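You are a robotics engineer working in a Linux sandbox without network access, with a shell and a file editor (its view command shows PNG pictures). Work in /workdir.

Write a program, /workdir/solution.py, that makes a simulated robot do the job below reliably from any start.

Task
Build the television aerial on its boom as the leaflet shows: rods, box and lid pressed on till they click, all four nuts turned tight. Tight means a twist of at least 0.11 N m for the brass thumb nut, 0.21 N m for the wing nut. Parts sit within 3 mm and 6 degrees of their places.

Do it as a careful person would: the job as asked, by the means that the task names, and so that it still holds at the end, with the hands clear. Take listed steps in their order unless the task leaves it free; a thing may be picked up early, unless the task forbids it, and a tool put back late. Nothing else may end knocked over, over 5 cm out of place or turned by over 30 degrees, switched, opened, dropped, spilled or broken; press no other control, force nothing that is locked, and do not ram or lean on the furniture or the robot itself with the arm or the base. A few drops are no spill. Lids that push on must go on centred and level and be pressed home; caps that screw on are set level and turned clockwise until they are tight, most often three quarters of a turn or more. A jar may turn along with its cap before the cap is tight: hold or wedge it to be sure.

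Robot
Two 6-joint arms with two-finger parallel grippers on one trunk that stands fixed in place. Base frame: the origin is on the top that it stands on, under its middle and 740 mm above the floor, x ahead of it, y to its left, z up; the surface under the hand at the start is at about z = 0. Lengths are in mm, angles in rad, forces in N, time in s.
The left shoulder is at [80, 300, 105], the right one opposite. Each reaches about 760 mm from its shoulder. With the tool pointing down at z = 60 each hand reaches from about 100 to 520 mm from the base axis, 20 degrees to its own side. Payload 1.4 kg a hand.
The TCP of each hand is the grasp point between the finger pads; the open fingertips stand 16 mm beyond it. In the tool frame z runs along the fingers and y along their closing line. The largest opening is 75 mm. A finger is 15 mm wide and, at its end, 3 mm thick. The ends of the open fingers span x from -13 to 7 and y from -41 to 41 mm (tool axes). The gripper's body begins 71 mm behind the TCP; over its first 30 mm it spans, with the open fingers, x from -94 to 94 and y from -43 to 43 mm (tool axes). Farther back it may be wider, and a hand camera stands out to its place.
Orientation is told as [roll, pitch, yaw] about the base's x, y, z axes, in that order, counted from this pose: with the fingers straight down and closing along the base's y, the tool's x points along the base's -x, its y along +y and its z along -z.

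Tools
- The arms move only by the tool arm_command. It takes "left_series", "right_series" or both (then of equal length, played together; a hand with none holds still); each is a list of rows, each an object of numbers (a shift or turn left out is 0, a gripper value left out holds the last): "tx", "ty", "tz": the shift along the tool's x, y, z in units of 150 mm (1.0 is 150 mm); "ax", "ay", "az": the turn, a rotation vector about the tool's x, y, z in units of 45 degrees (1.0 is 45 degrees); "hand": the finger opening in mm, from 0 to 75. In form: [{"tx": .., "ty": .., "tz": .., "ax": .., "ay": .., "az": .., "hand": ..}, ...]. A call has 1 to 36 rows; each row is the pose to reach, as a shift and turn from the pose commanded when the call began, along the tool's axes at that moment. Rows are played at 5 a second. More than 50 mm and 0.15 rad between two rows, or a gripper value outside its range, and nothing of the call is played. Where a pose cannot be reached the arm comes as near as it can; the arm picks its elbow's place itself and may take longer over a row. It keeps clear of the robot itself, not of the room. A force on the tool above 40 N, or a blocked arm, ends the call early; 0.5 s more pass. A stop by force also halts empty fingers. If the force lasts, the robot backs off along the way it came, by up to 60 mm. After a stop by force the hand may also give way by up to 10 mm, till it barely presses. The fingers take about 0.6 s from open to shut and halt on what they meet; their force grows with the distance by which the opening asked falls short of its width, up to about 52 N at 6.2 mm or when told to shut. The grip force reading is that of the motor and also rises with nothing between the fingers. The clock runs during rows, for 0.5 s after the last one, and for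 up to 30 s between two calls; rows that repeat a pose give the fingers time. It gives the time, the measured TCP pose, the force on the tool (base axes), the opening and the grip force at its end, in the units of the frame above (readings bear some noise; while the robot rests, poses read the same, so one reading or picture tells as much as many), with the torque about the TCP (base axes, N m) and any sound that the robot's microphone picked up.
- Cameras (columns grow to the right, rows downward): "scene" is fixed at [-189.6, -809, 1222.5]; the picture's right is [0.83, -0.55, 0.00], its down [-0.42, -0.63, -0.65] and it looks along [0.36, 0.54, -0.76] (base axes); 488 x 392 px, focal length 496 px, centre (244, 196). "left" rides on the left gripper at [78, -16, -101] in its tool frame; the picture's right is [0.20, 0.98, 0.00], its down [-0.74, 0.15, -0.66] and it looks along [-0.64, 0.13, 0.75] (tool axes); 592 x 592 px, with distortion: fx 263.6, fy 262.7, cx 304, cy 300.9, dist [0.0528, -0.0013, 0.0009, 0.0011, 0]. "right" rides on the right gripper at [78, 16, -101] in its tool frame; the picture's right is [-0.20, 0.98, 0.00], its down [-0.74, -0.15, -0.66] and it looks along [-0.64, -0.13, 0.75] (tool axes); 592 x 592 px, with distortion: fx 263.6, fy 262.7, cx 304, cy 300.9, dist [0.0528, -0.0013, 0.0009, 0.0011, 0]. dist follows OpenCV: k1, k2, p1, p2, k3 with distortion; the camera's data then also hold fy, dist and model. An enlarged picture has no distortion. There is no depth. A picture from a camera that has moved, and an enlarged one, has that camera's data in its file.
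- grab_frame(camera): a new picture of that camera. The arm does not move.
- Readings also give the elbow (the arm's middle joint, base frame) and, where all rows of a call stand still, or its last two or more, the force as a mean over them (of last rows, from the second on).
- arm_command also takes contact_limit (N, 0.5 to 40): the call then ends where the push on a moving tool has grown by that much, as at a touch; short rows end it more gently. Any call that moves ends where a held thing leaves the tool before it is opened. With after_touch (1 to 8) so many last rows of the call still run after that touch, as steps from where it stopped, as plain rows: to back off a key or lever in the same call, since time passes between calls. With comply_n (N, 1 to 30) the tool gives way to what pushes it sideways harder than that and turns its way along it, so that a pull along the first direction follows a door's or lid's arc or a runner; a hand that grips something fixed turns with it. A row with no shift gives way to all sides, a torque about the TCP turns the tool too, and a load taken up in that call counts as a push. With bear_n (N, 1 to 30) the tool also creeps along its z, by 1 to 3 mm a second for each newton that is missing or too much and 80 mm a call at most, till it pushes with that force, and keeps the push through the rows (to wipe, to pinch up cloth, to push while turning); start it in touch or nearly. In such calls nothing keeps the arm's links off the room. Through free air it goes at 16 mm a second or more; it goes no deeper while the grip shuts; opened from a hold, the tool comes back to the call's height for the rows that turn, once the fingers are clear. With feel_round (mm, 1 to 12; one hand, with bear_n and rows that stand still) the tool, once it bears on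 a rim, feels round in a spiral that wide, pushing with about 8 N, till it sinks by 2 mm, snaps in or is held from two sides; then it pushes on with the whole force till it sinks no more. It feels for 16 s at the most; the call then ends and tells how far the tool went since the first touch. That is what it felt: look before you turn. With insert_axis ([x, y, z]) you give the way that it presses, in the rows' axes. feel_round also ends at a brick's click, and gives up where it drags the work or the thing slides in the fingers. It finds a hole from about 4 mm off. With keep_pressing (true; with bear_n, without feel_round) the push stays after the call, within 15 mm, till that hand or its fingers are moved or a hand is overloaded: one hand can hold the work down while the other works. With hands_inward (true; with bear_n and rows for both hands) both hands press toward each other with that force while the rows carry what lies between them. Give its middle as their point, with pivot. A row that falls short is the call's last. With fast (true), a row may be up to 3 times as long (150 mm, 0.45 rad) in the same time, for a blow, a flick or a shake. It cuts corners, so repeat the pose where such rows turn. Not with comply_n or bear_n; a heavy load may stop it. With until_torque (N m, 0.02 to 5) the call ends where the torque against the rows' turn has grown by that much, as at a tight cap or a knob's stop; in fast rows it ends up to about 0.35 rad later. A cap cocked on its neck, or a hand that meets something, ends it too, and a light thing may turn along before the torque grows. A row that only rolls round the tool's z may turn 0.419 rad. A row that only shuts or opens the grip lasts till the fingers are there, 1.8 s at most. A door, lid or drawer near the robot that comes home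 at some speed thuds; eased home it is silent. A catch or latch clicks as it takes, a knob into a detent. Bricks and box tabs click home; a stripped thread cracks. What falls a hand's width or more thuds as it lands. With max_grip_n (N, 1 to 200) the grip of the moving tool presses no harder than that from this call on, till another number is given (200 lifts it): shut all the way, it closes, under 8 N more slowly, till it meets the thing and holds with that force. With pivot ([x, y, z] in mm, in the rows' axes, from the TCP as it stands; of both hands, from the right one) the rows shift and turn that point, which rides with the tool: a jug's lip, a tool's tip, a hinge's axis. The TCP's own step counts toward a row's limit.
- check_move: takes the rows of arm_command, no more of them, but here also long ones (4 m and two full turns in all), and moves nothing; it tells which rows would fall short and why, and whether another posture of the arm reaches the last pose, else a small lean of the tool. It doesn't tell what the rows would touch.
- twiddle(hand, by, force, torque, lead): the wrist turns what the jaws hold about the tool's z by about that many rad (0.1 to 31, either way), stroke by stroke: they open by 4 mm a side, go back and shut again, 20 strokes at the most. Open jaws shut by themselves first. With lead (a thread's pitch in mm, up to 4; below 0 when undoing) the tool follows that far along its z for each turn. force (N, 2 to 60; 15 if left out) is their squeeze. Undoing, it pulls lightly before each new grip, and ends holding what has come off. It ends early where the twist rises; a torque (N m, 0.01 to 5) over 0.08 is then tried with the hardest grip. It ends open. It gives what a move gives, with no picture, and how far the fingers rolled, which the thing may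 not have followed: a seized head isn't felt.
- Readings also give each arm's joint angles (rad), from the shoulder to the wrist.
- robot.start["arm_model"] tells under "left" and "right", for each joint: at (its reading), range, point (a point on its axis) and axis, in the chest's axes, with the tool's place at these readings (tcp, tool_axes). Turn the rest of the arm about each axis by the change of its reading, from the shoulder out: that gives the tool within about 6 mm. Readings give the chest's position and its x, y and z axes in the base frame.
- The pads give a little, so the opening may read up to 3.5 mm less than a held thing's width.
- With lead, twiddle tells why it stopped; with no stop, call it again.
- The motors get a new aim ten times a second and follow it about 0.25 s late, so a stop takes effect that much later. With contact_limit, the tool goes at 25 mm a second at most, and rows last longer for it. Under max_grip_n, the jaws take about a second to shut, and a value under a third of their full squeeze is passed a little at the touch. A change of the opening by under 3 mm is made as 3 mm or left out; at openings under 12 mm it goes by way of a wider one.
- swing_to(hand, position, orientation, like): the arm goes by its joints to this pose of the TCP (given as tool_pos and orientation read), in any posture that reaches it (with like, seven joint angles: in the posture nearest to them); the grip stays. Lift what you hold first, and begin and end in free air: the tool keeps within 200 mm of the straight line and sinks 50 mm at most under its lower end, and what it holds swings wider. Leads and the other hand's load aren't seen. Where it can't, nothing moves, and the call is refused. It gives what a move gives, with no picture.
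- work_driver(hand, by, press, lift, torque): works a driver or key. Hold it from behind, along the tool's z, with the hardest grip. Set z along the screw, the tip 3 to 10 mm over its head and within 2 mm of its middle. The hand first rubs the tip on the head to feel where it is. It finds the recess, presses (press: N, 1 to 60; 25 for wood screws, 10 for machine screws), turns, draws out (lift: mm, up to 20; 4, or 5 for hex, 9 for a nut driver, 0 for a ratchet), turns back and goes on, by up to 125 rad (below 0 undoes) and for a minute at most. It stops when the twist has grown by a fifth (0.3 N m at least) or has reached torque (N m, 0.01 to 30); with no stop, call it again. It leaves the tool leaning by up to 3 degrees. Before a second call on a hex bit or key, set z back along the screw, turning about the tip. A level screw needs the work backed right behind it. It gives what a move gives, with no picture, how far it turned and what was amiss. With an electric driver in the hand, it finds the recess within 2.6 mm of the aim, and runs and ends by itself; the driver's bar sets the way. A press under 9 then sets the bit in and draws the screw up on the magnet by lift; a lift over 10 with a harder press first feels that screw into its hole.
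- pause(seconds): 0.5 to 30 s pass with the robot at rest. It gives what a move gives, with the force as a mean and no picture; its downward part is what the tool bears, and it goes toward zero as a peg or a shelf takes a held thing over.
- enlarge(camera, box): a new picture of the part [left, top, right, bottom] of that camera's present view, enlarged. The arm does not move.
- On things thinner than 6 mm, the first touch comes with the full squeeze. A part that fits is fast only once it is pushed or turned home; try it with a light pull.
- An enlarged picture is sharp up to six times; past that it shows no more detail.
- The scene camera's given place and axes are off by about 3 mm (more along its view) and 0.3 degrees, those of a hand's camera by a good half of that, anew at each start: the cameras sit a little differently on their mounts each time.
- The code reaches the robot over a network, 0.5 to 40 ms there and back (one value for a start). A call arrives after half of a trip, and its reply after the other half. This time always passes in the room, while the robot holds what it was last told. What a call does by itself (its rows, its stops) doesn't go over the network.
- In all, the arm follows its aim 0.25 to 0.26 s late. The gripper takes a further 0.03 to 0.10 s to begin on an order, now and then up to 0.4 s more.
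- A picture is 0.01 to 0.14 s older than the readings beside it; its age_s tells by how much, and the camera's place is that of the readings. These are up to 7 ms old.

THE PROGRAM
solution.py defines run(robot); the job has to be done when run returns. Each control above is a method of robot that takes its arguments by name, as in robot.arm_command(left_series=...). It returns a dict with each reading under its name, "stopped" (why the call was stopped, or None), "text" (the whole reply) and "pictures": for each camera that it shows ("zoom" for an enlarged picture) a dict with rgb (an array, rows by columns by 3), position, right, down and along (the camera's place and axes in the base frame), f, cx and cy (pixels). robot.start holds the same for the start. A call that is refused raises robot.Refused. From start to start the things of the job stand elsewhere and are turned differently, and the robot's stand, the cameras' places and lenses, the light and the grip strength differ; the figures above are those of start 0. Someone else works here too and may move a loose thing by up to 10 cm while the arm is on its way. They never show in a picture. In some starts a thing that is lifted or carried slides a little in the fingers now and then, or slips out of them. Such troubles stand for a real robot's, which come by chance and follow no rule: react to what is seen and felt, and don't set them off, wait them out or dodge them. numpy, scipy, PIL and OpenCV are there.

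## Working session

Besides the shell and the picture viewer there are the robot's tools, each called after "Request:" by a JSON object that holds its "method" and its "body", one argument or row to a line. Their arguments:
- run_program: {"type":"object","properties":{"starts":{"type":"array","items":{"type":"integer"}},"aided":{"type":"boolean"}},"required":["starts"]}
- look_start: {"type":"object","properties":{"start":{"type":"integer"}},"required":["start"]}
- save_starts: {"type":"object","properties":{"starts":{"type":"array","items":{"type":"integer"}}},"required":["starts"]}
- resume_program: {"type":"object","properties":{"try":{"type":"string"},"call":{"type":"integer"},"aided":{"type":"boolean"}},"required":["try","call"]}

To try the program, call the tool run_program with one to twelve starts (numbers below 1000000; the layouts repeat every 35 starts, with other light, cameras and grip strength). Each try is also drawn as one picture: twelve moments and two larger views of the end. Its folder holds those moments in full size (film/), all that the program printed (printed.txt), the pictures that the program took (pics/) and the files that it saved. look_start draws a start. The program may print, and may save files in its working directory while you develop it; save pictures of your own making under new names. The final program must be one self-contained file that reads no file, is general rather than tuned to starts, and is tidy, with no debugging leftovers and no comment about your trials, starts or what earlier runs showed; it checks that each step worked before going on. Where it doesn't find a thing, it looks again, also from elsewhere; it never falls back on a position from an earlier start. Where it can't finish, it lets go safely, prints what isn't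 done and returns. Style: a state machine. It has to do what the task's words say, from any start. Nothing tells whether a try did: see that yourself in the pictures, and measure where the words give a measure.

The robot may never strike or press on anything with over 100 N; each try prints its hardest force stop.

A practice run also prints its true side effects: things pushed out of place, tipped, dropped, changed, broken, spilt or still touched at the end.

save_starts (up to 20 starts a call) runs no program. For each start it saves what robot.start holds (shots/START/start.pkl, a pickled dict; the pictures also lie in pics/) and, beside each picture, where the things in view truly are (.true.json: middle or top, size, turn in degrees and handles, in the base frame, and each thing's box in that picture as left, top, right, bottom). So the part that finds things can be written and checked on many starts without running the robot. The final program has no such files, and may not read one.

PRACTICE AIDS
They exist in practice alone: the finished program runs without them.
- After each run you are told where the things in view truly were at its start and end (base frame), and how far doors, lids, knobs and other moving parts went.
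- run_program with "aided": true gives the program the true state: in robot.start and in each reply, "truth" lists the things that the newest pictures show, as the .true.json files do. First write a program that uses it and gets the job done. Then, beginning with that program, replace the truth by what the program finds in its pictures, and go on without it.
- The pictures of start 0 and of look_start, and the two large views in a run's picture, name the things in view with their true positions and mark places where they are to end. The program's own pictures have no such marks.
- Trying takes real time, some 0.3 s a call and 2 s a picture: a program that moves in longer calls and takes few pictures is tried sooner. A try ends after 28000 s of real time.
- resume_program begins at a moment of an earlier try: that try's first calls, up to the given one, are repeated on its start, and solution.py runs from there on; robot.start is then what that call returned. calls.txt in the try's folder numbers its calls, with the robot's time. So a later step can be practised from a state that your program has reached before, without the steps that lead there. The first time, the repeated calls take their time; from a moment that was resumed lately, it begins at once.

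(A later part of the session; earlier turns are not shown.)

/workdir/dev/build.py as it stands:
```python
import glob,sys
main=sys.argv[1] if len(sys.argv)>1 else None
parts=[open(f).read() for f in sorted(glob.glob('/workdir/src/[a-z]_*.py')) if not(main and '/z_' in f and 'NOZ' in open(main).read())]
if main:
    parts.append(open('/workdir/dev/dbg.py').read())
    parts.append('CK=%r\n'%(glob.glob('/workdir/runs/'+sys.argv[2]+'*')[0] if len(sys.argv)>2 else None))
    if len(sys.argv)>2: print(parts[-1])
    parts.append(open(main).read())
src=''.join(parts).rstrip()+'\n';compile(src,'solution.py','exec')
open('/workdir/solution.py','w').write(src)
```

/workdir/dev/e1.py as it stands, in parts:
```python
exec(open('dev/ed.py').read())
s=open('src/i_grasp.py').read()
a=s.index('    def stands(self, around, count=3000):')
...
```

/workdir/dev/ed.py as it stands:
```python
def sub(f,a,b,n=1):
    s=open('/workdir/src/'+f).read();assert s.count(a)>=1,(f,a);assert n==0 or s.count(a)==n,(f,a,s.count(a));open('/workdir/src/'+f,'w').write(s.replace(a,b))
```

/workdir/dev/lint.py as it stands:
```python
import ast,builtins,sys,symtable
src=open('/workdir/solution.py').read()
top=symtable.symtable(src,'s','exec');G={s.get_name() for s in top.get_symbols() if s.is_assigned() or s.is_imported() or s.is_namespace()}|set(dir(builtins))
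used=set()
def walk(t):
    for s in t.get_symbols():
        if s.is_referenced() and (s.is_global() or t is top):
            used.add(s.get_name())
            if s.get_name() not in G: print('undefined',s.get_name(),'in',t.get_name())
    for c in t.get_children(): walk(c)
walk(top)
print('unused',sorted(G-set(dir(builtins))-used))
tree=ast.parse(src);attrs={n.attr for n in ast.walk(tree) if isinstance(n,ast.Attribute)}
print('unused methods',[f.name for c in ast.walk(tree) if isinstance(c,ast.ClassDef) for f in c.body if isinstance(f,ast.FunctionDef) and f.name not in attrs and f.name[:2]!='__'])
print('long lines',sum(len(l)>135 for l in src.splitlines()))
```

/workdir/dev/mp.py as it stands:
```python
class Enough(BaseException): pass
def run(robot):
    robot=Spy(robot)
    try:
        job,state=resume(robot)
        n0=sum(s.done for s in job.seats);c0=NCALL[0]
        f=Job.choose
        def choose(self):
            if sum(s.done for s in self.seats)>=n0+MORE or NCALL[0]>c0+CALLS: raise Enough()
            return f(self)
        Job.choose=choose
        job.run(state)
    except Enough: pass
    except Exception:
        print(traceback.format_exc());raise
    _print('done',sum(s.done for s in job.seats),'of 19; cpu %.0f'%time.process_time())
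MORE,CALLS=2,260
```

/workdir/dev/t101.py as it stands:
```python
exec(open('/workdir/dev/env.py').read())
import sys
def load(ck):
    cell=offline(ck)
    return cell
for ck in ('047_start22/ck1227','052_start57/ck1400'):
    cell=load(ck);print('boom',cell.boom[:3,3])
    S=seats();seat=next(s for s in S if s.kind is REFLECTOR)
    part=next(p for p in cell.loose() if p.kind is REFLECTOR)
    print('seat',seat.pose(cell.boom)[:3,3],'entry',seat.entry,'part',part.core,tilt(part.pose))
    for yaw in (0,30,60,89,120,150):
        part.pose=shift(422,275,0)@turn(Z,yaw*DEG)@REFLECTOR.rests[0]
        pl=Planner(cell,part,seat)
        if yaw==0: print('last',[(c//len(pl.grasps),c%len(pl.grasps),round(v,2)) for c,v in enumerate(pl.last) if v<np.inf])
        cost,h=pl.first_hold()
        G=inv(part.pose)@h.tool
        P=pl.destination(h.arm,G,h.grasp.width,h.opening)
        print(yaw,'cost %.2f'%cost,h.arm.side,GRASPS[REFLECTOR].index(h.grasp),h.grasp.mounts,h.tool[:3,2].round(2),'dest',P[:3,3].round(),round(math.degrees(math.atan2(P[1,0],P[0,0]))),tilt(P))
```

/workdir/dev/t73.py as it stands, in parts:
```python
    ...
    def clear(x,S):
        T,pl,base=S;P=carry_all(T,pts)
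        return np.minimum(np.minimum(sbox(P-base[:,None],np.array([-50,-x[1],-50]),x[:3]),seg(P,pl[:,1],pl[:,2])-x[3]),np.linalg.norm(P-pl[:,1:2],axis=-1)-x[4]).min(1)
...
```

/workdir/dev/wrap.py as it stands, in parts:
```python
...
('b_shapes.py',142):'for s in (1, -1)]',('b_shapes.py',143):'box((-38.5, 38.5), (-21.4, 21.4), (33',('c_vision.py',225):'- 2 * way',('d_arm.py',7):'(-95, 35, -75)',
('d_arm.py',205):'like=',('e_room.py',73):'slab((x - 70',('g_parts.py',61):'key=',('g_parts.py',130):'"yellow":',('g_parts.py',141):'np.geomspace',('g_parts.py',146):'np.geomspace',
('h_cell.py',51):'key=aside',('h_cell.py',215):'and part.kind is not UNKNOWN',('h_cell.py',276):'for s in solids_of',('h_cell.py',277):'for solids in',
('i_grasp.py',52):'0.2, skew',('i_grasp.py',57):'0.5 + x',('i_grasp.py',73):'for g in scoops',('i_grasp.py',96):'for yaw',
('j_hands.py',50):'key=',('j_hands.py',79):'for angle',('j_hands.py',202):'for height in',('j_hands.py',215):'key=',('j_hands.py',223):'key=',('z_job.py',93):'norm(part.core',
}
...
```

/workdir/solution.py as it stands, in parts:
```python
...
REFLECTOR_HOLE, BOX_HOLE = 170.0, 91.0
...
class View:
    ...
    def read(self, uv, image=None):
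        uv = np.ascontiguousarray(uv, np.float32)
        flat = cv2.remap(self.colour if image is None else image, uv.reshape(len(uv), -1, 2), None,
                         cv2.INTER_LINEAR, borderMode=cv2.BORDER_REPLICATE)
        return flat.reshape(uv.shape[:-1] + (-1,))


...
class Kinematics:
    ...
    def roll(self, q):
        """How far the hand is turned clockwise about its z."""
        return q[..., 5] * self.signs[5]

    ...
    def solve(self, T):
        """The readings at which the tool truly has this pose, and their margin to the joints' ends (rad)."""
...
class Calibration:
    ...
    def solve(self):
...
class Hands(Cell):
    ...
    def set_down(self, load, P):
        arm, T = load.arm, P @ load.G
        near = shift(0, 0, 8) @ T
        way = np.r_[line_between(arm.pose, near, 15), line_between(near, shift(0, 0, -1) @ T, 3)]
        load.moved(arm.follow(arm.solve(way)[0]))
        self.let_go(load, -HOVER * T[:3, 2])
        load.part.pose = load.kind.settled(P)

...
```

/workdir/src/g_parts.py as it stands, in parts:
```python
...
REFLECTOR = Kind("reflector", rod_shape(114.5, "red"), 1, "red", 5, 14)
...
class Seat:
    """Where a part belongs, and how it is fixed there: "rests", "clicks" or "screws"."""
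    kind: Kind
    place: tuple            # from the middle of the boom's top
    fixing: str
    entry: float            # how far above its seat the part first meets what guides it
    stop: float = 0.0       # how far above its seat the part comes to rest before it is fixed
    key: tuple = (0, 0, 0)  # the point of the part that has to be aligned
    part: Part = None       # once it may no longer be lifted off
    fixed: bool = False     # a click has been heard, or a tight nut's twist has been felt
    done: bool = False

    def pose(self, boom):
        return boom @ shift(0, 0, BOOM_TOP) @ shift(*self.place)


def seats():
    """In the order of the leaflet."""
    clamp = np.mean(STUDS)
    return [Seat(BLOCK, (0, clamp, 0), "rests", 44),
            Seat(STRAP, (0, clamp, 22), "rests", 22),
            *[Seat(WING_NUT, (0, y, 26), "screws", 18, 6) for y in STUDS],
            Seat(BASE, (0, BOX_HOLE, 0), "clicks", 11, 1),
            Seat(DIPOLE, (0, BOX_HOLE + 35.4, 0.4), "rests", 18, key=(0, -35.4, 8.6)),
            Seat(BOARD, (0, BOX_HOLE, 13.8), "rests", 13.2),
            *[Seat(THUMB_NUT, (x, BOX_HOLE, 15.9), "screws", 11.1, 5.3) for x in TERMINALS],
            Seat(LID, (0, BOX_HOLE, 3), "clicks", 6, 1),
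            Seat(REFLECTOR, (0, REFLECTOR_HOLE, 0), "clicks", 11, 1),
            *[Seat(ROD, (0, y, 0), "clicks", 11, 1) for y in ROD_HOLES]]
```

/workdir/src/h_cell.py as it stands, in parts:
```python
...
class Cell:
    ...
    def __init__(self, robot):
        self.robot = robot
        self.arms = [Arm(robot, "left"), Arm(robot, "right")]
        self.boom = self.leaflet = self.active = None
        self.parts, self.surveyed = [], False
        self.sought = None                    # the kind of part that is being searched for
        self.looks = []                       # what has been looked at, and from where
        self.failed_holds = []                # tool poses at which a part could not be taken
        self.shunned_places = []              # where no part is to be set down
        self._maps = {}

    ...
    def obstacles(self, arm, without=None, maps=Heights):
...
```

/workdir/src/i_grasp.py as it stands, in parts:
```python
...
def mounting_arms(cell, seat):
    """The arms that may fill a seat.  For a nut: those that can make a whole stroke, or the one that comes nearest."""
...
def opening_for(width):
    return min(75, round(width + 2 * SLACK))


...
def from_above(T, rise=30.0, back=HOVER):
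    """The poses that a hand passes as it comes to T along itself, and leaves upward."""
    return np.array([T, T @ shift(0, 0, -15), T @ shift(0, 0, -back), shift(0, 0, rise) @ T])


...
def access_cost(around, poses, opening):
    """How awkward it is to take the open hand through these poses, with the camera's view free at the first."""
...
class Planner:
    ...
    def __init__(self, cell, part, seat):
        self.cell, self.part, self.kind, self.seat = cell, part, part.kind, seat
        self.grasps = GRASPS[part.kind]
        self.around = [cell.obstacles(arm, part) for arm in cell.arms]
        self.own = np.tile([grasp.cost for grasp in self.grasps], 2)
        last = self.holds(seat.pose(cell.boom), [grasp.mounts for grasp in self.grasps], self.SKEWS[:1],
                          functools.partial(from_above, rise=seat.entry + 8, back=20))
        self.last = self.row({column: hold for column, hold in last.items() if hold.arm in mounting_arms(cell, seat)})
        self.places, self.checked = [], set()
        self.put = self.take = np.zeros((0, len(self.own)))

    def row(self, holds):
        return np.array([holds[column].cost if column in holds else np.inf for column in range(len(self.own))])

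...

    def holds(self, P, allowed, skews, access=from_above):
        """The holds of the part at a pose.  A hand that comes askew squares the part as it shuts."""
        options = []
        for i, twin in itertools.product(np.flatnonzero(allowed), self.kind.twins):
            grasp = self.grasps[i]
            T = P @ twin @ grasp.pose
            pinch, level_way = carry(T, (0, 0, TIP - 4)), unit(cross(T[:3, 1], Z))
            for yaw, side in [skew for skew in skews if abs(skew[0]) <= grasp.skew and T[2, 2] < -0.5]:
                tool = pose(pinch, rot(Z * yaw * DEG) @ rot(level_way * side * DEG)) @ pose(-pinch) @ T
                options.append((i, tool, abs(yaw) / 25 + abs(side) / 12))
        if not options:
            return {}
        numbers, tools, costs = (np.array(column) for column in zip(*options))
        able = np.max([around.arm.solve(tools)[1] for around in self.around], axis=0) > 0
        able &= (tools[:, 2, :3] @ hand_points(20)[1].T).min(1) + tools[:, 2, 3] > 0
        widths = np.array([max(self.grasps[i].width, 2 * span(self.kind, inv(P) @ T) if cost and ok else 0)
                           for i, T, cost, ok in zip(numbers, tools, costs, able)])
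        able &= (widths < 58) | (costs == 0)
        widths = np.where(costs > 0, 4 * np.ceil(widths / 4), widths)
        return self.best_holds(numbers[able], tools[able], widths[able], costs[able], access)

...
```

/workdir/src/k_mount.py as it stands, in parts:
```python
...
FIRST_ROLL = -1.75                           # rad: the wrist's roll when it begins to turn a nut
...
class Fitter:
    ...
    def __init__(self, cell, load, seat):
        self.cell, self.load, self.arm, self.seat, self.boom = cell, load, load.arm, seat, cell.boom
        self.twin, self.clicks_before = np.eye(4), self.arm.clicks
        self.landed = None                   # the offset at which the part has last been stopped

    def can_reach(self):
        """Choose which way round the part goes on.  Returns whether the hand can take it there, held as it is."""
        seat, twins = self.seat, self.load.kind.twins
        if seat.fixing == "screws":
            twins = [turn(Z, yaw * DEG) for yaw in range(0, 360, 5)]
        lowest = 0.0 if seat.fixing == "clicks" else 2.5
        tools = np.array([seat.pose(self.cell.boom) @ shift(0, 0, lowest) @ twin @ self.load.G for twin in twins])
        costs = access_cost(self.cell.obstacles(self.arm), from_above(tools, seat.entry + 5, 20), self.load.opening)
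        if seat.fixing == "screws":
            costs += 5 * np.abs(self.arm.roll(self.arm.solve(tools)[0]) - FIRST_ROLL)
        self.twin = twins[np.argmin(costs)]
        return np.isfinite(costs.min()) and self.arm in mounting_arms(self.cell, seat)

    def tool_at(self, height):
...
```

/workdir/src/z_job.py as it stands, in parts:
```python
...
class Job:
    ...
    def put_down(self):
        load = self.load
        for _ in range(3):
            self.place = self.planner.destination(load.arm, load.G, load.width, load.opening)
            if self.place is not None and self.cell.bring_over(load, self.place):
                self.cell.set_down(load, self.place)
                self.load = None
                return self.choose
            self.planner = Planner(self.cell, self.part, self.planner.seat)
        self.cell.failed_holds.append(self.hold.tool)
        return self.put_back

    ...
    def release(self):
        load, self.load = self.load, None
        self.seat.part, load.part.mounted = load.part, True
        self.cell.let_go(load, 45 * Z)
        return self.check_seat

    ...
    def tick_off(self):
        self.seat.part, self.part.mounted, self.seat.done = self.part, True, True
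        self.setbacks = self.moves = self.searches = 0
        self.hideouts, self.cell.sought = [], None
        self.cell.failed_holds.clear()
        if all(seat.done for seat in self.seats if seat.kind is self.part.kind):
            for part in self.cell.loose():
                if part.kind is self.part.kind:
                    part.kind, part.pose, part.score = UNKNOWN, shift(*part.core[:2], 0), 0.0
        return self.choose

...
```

```bash
cd /workdir; export OMP_NUM_THREADS=1 OPENBLAS_NUM_THREADS=1; cp solution.py src_bak10/solution_058.py.txt; cat > /tmp/e.py <<'E'
exec(open('dev/ed.py').read())
sub('g_parts.py','''    key: tuple = (0, 0, 0)  # the point of the part that has to be aligned
''','''    key: tuple = (0, 0, 0)  # the point of the part that has to be aligned
    narrower: tuple = (0,)  # by how much less than usual the fingers may open to let go, where room is short
''')
sub('g_parts.py','''Seat(REFLECTOR, (0, REFLECTOR_HOLE, 0), "clicks", 11, 1),''','''Seat(REFLECTOR, (0, REFLECTOR_HOLE, 0), "clicks", 11, 1, narrower=(0, 4, 8)),''')
sub('h_cell.py','''        self.shunned_places = []              # where''','''        self.misfits = []                     # each an arm and a grasp with which a part could not reach its seat
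        self.shunned_places = []              # where''')
sub('i_grasp.py','''        last = self.holds(seat.pose(cell.boom), [grasp.mounts for grasp in self.grasps], self.SKEWS[:1],
                          functools.partial(from_above, rise=seat.entry + 8, back=20))
        self.last = self.row({column: hold for column, hold in last.items() if hold.arm in mounting_arms(cell, seat)})
        self.places, self.checked = [], set()
        self.put = self.take = np.zeros((0, len(self.own)))
''','''        self.last = np.min([self.mounting_costs(narrower) for narrower in seat.narrower], axis=0)
        self.last += [0.5 * cell.misfits.count((arm, grasp)) for arm in cell.arms for grasp in self.grasps]
        self.places, self.checked = [], set()
        self.put = self.take = np.zeros((0, len(self.own)))

    def mounting_costs(self, narrower):
        """Of the holds that put the part in its seat, if the fingers open so much less than usual to let go."""
        seat, arms = self.seat, mounting_arms(self.cell, self.seat)
        holds = self.holds(seat.pose(self.cell.boom), [grasp.mounts for grasp in self.grasps], self.SKEWS[:1],
                           functools.partial(from_above, rise=seat.entry + 8, back=20), narrower)
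        return self.row({column: hold for column, hold in holds.items() if hold.arm in arms}) + narrower / 8
''')
sub('i_grasp.py','def holds(self, P, allowed, skews, access=from_above):','def holds(self, P, allowed, skews, access=from_above, narrower=0):')
sub('i_grasp.py','widths = np.where(costs > 0, 4 * np.ceil(widths / 4), widths)','widths = np.where(costs > 0, 4 * np.ceil(widths / 4), widths) - narrower')
sub('k_mount.py','''        self.landed = None                   # the offset''','''        self.opening = load.opening          # to which the fingers have room to open at the seat
        self.landed = None                   # the offset''')
sub('k_mount.py','''        costs = access_cost(self.cell.obstacles(self.arm), from_above(tools, seat.entry + 5, 20), self.load.opening)
        if seat.fixing == "screws":
            costs += 5 * np.abs(self.arm.roll(self.arm.solve(tools)[0]) - FIRST_ROLL)
        self.twin = twins[np.argmin(costs)]
        return np.isfinite(costs.min()) and self.arm in mounting_arms(self.cell, seat)
''','''        for narrower in seat.narrower:
            opening = opening_for(self.load.grasp.width) - narrower
            costs = access_cost(self.cell.obstacles(self.arm), from_above(tools, seat.entry + 5, 20), opening)
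            if seat.fixing == "screws":
                costs += 5 * np.abs(self.arm.roll(self.arm.solve(tools)[0]) - FIRST_ROLL)
            if np.isfinite(costs.min()) and self.arm in mounting_arms(self.cell, seat):
                self.twin, self.opening = twins[np.argmin(costs)], opening
                return True
        self.cell.misfits.append((self.arm, self.load.grasp))
        return False
''')
sub('z_job.py','''                self.cell.set_down(load, self.place)
                self.load = None
''','''                self.cell.set_down(load, self.place)
                self.load = None
                if self.moves > self.MOVES / 4:
                    self.cell.shunned_places.append(self.place)
''')
sub('z_job.py','''        self.seat.part, load.part.mounted = load.part, True
''','''        self.seat.part, load.part.mounted, load.opening = load.part, True, self.fitter.opening
''')
sub('z_job.py','''        self.hideouts, self.cell.sought = [], None
        self.cell.failed_holds.clear()
''','''        self.hideouts, self.cell.sought = [], None
        self.cell.failed_holds, self.cell.misfits, self.cell.shunned_places = [], [], []
''')
E
python /tmp/e.py; grep -n "opening" src/l_screw.py; python dev/t101.py; grep -n "^class Arm\|__eq__\|^@dataclass" -A1 src/*.py
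```

```text
21:        self.opening = self.grasp.width + 11
53:        arm.grip(self.opening)
71:        if stopped or abs(arm.opening - self.grasp.width + 1) > 3:
79:        self.cell.travel(arm, arm.solve(shift(0, 0, 30) @ self.nut @ self.grasp.pose)[0], hand=self.opening)
boom [ 331.67 -175.44    0.  ]
seat [331.93  -5.44  31.  ] entry 11 part [512.15 280.     6.04] 90
last [(0, 0, np.float64(0.5)), (0, 1, np.float64(0.5)), (0, 2, np.float64(1.0)), (0, 3, np.float64(1.0)), (0, 6, np.float64(0.66)), (1, 0, np.float64(0.5)), (1, 1, np.float64(0.5)), (1, 2, np.float64(1.0)), (1, 3, np.float64(1.0))]
0 cost 0.83 left 1 True [ 0.34  0.   -0.94] dest [430. 270.  11.] 0 0
30 cost 0.83 left 1 True [ 0.3   0.17 -0.94] dest [430. 270.  11.] 0 0
60 cost 0.83 left 1 True [ 0.17  0.3  -0.94] dest [430. 270.  11.] 0 0
89 cost 0.83 left 1 True [ 0.01  0.34 -0.94] dest [430. 270.  11.] 0 0
120 cost 0.83 left 1 True [ 0.17 -0.3  -0.94] dest [430. 270.  11.] 180 0
150 cost 0.83 left 1 True [ 0.3  -0.17 -0.94] dest [430. 270.  11.] 180 0
boom [ 331.34 -175.17    0.  ]
seat [331.48  -5.17  31.  ] entry 11 part [512.6  280.38   7.74] 90
last [(0, 0, np.float64(0.0)), (0, 1, np.float64(0.5)), (0, 2, np.float64(0.5)), (0, 3, np.float64(1.0)), (0, 4, np.float64(1.7)), (0, 6, np.float64(0.67)), (1, 0, np.float64(0.0)), (1, 1, np.float64(0.5)), (1, 2, np.float64(0.5)), (1, 3, np.float64(1.0))]
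0 cost 0.50 left 0 True [ 0.5   0.   -0.87] dest [430. 270.  11.] 0 0
30 cost 0.50 left 0 True [ 0.43  0.25 -0.87] dest [430. 270.  11.] 0 0
60 cost 0.50 left 0 True [ 0.25  0.43 -0.87] dest [430. 270.  11.] 0 0
89 cost 0.50 left 0 True [ 0.01  0.5  -0.87] dest [430. 270.  11.] 0 0
120 cost 0.50 left 0 True [ 0.25 -0.43 -0.87] dest [430. 270.  11.] 180 0
150 cost 0.50 left 0 True [ 0.43 -0.25 -0.87] dest [430. 270.  11.] 180 0
src/c_vision.py:89:@dataclass
src/c_vision.py-90-class Outline:
--
src/c_vision.py:167:@dataclass
src/c_vision.py-168-class Fit:
--
src/d_arm.py:146:class Arm(Kinematics):
src/d_arm.py-147-    """The motors stop short of their aim by their friction, so each row leads its goal by that much."""
--
src/g_parts.py:82:@dataclass(eq=False)
src/g_parts.py-83-class Part:
--
src/g_parts.py:96:@dataclass
src/g_parts.py-97-class Spot:
--
src/g_parts.py:212:@dataclass(eq=False)
src/g_parts.py-213-class Seat:
--
src/i_grasp.py:9:@dataclass(eq=False)
src/i_grasp.py-10-class Grasp:
--
src/i_grasp.py:171:@dataclass
src/i_grasp.py-172-class Hold:
--
src/l_screw.py:5:@dataclass
src/l_screw.py-6-class Thread:
```

```bash
cd /workdir; export OMP_NUM_THREADS=1 OPENBLAS_NUM_THREADS=1; python dev/build.py; python dev/lint.py; python dev/build.py dev/mp.py 047_start22/ck1227
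```

```text
unused ['run']
unused methods []
long lines 0
CK='/workdir/runs/047_start22/ck1227_choose_lid.pkl'
```

Request:
{"method": "resume_program", "body": {
  "try": "047_start22",
  "call": 1227
}}

```text
start 22: the program ran to its end; ended at 2596 s after 170 calls; force stops 0; side effects: none; picture: runs/060_start22/film.png
truly, at the start (base frame, mm): folded dipole middle [461.0, 62.0, 11.0], turned -86.0 degrees; matching board middle [207.0, -181.0, 7.0], turned 83.0 degrees; mast clamp block middle [421.0, -118.0, 11.0], turned -2.0 degrees; mast clamp strap middle [521.0, -91.0, 8.0], turned 153.0 degrees; short aerial rod middle [57.0, -563.0, 8.0], turned 123.0 degrees; short aerial rod middle [317.0, -589.0, 8.0], turned -1.0 degrees; short aerial rod middle [703.0, -595.0, 8.0], turned 161.0 degrees; short aerial rod middle [157.0, -408.0, 8.0], turned -75.0 degrees; short aerial rod middle [504.0, -600.0, 14.0], turned 23.0 degrees; short aerial rod middle [467.0, -306.0, 8.0], turned -174.0 degrees; short aerial rod middle [406.0, -264.0, 8.0], turned 5.0 degrees; short aerial rod middle [271.0, -313.0, 8.0], turned 11.0 degrees; long reflector rod middle [513.0, 276.0, 8.0], turned 157.0 degrees; junction box base middle [271.0, -66.0, 19.0], turned 13.0 degrees; brass thumb nut middle [542.0, -231.0, 9.0], turned -92.0 degrees; brass thumb nut middle [145.0, -166.0, 9.0], turned -124.0 degrees
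truly, at the end (base frame, mm): folded dipole middle [329.0, -71.0, 45.0], turned -90.0 degrees; mast clamp block middle [330.0, 56.0, 42.0], turned 90.0 degrees; mast clamp strap middle [329.0, 56.0, 61.0], turned -90.0 degrees; short aerial rod middle [57.0, -563.0, 8.0], turned 123.0 degrees; short aerial rod middle [317.0, -589.0, 8.0], turned -1.0 degrees; short aerial rod middle [703.0, -595.0, 8.0], turned 161.0 degrees; short aerial rod middle [157.0, -408.0, 8.0], turned -75.0 degrees; short aerial rod middle [504.0, -600.0, 14.0], turned 23.0 degrees; short aerial rod middle [467.0, -306.0, 8.0], turned -174.0 degrees; short aerial rod middle [330.0, -140.0, 34.0], turned 90.0 degrees; short aerial rod middle [271.0, -313.0, 8.0], turned 11.0 degrees; long reflector rod middle [330.0, -9.0, 34.0], turned 89.0 degrees; junction box base middle [330.0, -88.0, 39.0], turned -90.0 degrees; junction box lid middle [330.0, -88.0, 53.0], turned -90.0 degrees; aerial boom middle [330.0, -180.0, 46.0], turned -90.0 degrees; leaflet middle [679.0, -185.0, 133.0], turned -90.0 degrees
done 12 of 19; cpu 14
```

```bash
cd /workdir; ls runs | tail -3; grep -v "^$" runs/060_start22/dbg.txt | cut -c1-170 | head -75
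```

```text
058_start167
058_start171
060_start22
[1227 0s r2658 c2] > choose lid
[1227 0s r2659 c3]   chain reflector [512. 280.   8.] tilt 90 cost 2.61 left w 24 z [ 0.67 -0.3  -0.68] 
[1227 0s r2659 c3] > approach reflector
[1232 2370s r2666 c3]   refind reflector 0.78 moved [ 0.44  4.37 -1.51 -0.01  0.09  0.79] vs rest [-1.47 -0.13 -0.27]
[1232 2370s r2666 c3]   hold.follow [ 0.44  4.37 -1.51 -0.01  0.09  0.79] floor -1.5 score 
[1232 2370s r2666 c3] > pick reflector
[1234 2372s r2667 c3]   hold.follow [ 0.24 -2.38 -0.96  0.51  0.37 -0.47] floor -2.5 score 0.81
[1241 2378s r2670 c3]   settled [-0.2   1.83  0.09] -> [-0.54 -0.96  0.07 -0.35  0.16 -0.35] calls 6 F [-0.2  0.4 -0.5]
[1244 2382s r2673 c3]   held reflector True [0.81, 0.82] G [ 1.3  0.5 -0.4  1.5 -0.4 -0.5] gap 23.0
[1244 2382s r2673 c3] > put_down reflector
[1244 2382s r2673 c3]   dest ([430.0, 270.0, 11.0], 0)
[1251 2394s r2683 c4]   true 
[1251 2394s r2683 c4] > choose reflector
[1251 2394s r2683 c4]   chain reflector [430. 270.  16.] tilt 0 cost 0.83 left w 16 z [ 0.34 -0.   -0.94] M
[1251 2394s r2683 c4] > approach reflector
[1254 2400s r2686 c4]   refind reflector 0.72 moved [ 1.19 -0.47 -1.    0.16  0.23 -0.87] vs rest [-1.    0.16  0.23]
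[1254 2400s r2686 c4]   hold.follow [ 1.19 -0.47 -1.    0.16  0.23 -0.87] floor -1.1 score 0.8
[1254 2400s r2686 c4]   notice -unknown thing[506  74   8]
[1254 2400s r2686 c4] > pick reflector
[1256 2402s r2688 c4]   hold.follow [ 0.91  0.52 -0.37  0.58 -0.41  0.7 ] floor -1.5 score 0.71
[1260 2406s r2690 c4]   settled [0.39 0.76 1.95] -> [-0.38 -0.79 -0.29 -0.36  0.34  0.01] calls 3 F [-1.5  1.1 -0.1]
[1263 2409s r2693 c4]   held reflector True [0.73, 0.73] G [ 0.1 -0.1 -0.1  0.6  1.   0.4] gap 15.4
[1263 2409s r2693 c4] > fit reflector
[1267 2414s r2698 c5]   look 0.73 [ 0.  -0.1 -0.2  0.6  1.3  0.5] guide 0.69 [2.2 0.1 0.1] off [-1.6 -0.1 25.4  0.4 -0.8 -0. ] 
[1269 2416s r2700 c5]   look 0.79 [ 0.  -0.1 -0.1  0.8  1.1  0.8] guide 0.7 [ 0.5 -1.2  0. ] off [ 2.   1.  15.1 -0.3  0.2  0.4] 
[1272 2418s r2702 c5]   look 0.77 [ 0.1 -0.1 -0.1  0.7  1.2  0.7] guide 0.69 [-0.4 -2.  -0. ] off [ 1.2  0.5 14.7 -0.7  0.8  0.2] 
[1275 2419s r2703 c5]   look 0.78 [ 0.  -0.1 -0.1  0.6  1.1  0.8] guide 0.66 [-0.5 -1.5 -0.2] off [ 0.1 -1.  14.8 -1.2  1.2  0.2] 
[1278 2421s r2705 c5]   look 0.79 [-0.  -0.2 -0.   0.7  1.   1. ] guide 0.73 [-0.9 -2.1 -0.3] off [ 0.5 -0.2 14.5 -1.1  1.3  0.4] 
[1280 2422s r2707 c5]   look 0.76 [-0.1 -0.1  0.   0.7  1.2  0.9] guide 0.77 [-0.4 -1.7 -0.4] off [-0.1 -0.5  9.  -0.6  1.7  0.4] 
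[1281 2440s r2750 c5]    ! arm_command None {'the left tool went since the first touch': [0.0, 0.1, -3.5]}
[1282 2441s r2752 c5]   FELT 19s [1.1, -1.3, 8.2] anchor moved [0.21 0.28 0.34] [-0.9  0.6 -0.6] True
[1283 2441s r2753 c6]   look 0.74 [-0.1 -0.1  0.   1.   1.2  1.3] guide 0.74 [-0.6 -2.2 -0.5] off [ 1.2  0.8  0.5 -0.8  0.8  0.1] 
[1284 2441s r2754 c6]   look 0.74 [-0.1 -0.1  0.1  1.   1.2  1.2] guide 0.68 [-0.5 -2.1 -0.6] off [ 1.1  0.6  0.6 -0.8  0.9  0. ] 
[1284 2441s r2754 c6] > press reflector
[1291 2451s r2778 c6]    ! arm_command None {'heard': 'snap'}
[1292 2452s r2782 c6]   pressed None 1 p [328.2  -6.9  49.8] F [ 2.2 -2.1  0.2] aim-m [ -0.  -2.  -2.  -1. -11.  -1.] gap 15.4
[1292 2452s r2782 c6] > release reflector
[1294 2456s r2788 c6] > check_seat reflector
[1295 2456s r2788 c6]   at_seat [-0.8  0.4  0.9 -0.1  0.2 -1.4] [0.74, 0.68, 0.68, 0.81]
[1295 2456s r2788 c6] > tick_off reflector
[1295 2456s r2788 c6]   true 
[1295 2456s r2788 c6] > choose reflector
[1295 2456s r2790 c7]   chain rod [ 411. -259.    8.] tilt 90 cost 4.04 right w 24 z [ 0.61  0.05 -0.79] 
[1295 2456s r2790 c7] > approach rod
[1300 2470s r2797 c8]   refind rod 0.69 moved [-1.22 -3.38 -1.33  0.38  0.45 -0.04] vs rest [-1.3   0.22  0.48]
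[1300 2470s r2797 c8]   hold.follow [-1.22 -3.38 -1.33  0.38  0.45 -0.04] floor -1.4 score 0.81
[1300 2470s r2797 c8] > pick rod
[1302 2472s r2798 c8]   hold.follow [ 0.68  2.34 -0.53 -0.1   0.63 -0.04] floor -2.1 score 0.75
[1308 2478s r2801 c8]   settled [ 0.94 -0.37 -0.88] -> [ 0.07  0.92 -0.1   0.04  0.06  0.18] calls 5 F [ 0.1 -0.5  0.1]
[1311 2481s r2804 c8]   held rod True [0.78, 0.78] G [ 2.  -0.  -1.  -0.   0.  -0.1] gap 23.0
[1311 2481s r2804 c8] > put_down rod
[1311 2481s r2804 c8]   dest ([235.0, 205.0, 8.0], 90)
[1318 2493s r2814 c9]   true 
[1318 2493s r2814 c9] > choose rod
[1318 2493s r2815 c9]   chain rod [235. 210.   8.] tilt 90 cost 1.80 left w 24 z [ 0.  -0.6 -0.8] 
[1318 2493s r2815 c9] > approach rod
[1324 2509s r2822 c9]   refind rod 0.87 moved [ 2.1   0.95  1.2  -0.21  0.57 -0.35] vs rest [ 1.2  -0.2   0.57]
[1324 2509s r2822 c9]   hold.follow [ 2.1   0.95  1.2  -0.21  0.57 -0.35] floor 1.1 score 0.81
[1324 2509s r2822 c10] > pick rod
[1326 2510s r2824 c10]   hold.follow [ 0.99  0.66 -0.1   0.34 -0.05 -0.  ] floor 1.0 score 0.77
[1327 2512s r2825 c10]   settled [-0.18  0.02 -0.47] -> [-0.18  0.02 -0.47 -0.15  0.25 -0.24] calls 0 F [-1.7  0.3 -0.8]
[1330 2516s r2828 c10]   held rod True [0.88, 0.88] G [-2.2 -0.1  0.5 -0.4  4.2  0. ] gap 23.0
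[1330 2516s r2828 c10] > put_down rod
[1330 2516s r2828 c10]   dest ([170.0, 110.0, 11.0], 0)
[1338 2533s r2842 c11]   true 
[1338 2533s r2842 c11] > choose rod
[1338 2533s r2842 c11]   chain rod [170. 110.  16.] tilt 0 cost 0.00 right w 16 z [ 0.  0. -1.] M
[1338 2533s r2842 c11] > approach rod
[1344 2550s r2851 c11]   refind rod 0.83 moved [ 0.99 -1.51  3.25 -0.35  0.25  0.12] vs rest [ 3.25 -0.35  0.25]
[1344 2550s r2851 c11]   hold.follow [ 0.99 -1.51  3.25 -0.35  0.25  0.12] floor 3.2 score 0.82
[1344 2550s r2851 c12] > pick rod
[1346 2552s r2852 c12]   hold.follow [-2.91  1.05  0.64 -0.23  0.42  0.15] floor 3.7 score 0.78
[1354 2559s r2855 c12]   settled [1.54 0.12 0.64] -> [-0.08 -0.43  0.08 -0.07  0.39 -0.18] calls 7 F [ 0.2  0.7 -0.2]
[1357 2562s r2858 c12]   held rod True [0.8, 0.8] G [ 0.2  0.   0.6  0.1  0.5 -0.1] gap 15.4
[1357 2562s r2858 c12] > fit rod
```

```bash
cd /workdir; export OMP_NUM_THREADS=1 OPENBLAS_NUM_THREADS=1; python dev/build.py; python dev/lint.py; rm -rf src_bak11; cp -r src src_bak11; md5sum solution.py; grep -n "pickle\|open(\|Spy\|imwrite" solution.py; tail -5 solution.py; diff <(cat src_bak10/solution_058.py.txt) solution.py | grep -c '^[<>]'
```

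```text
unused ['run']
unused methods []
long lines 0
72625cec6b3618c934315e1a0e7c27e9  solution.py


def run(robot):
    job = Job(robot)
    job.run(job.set_up)
42
```

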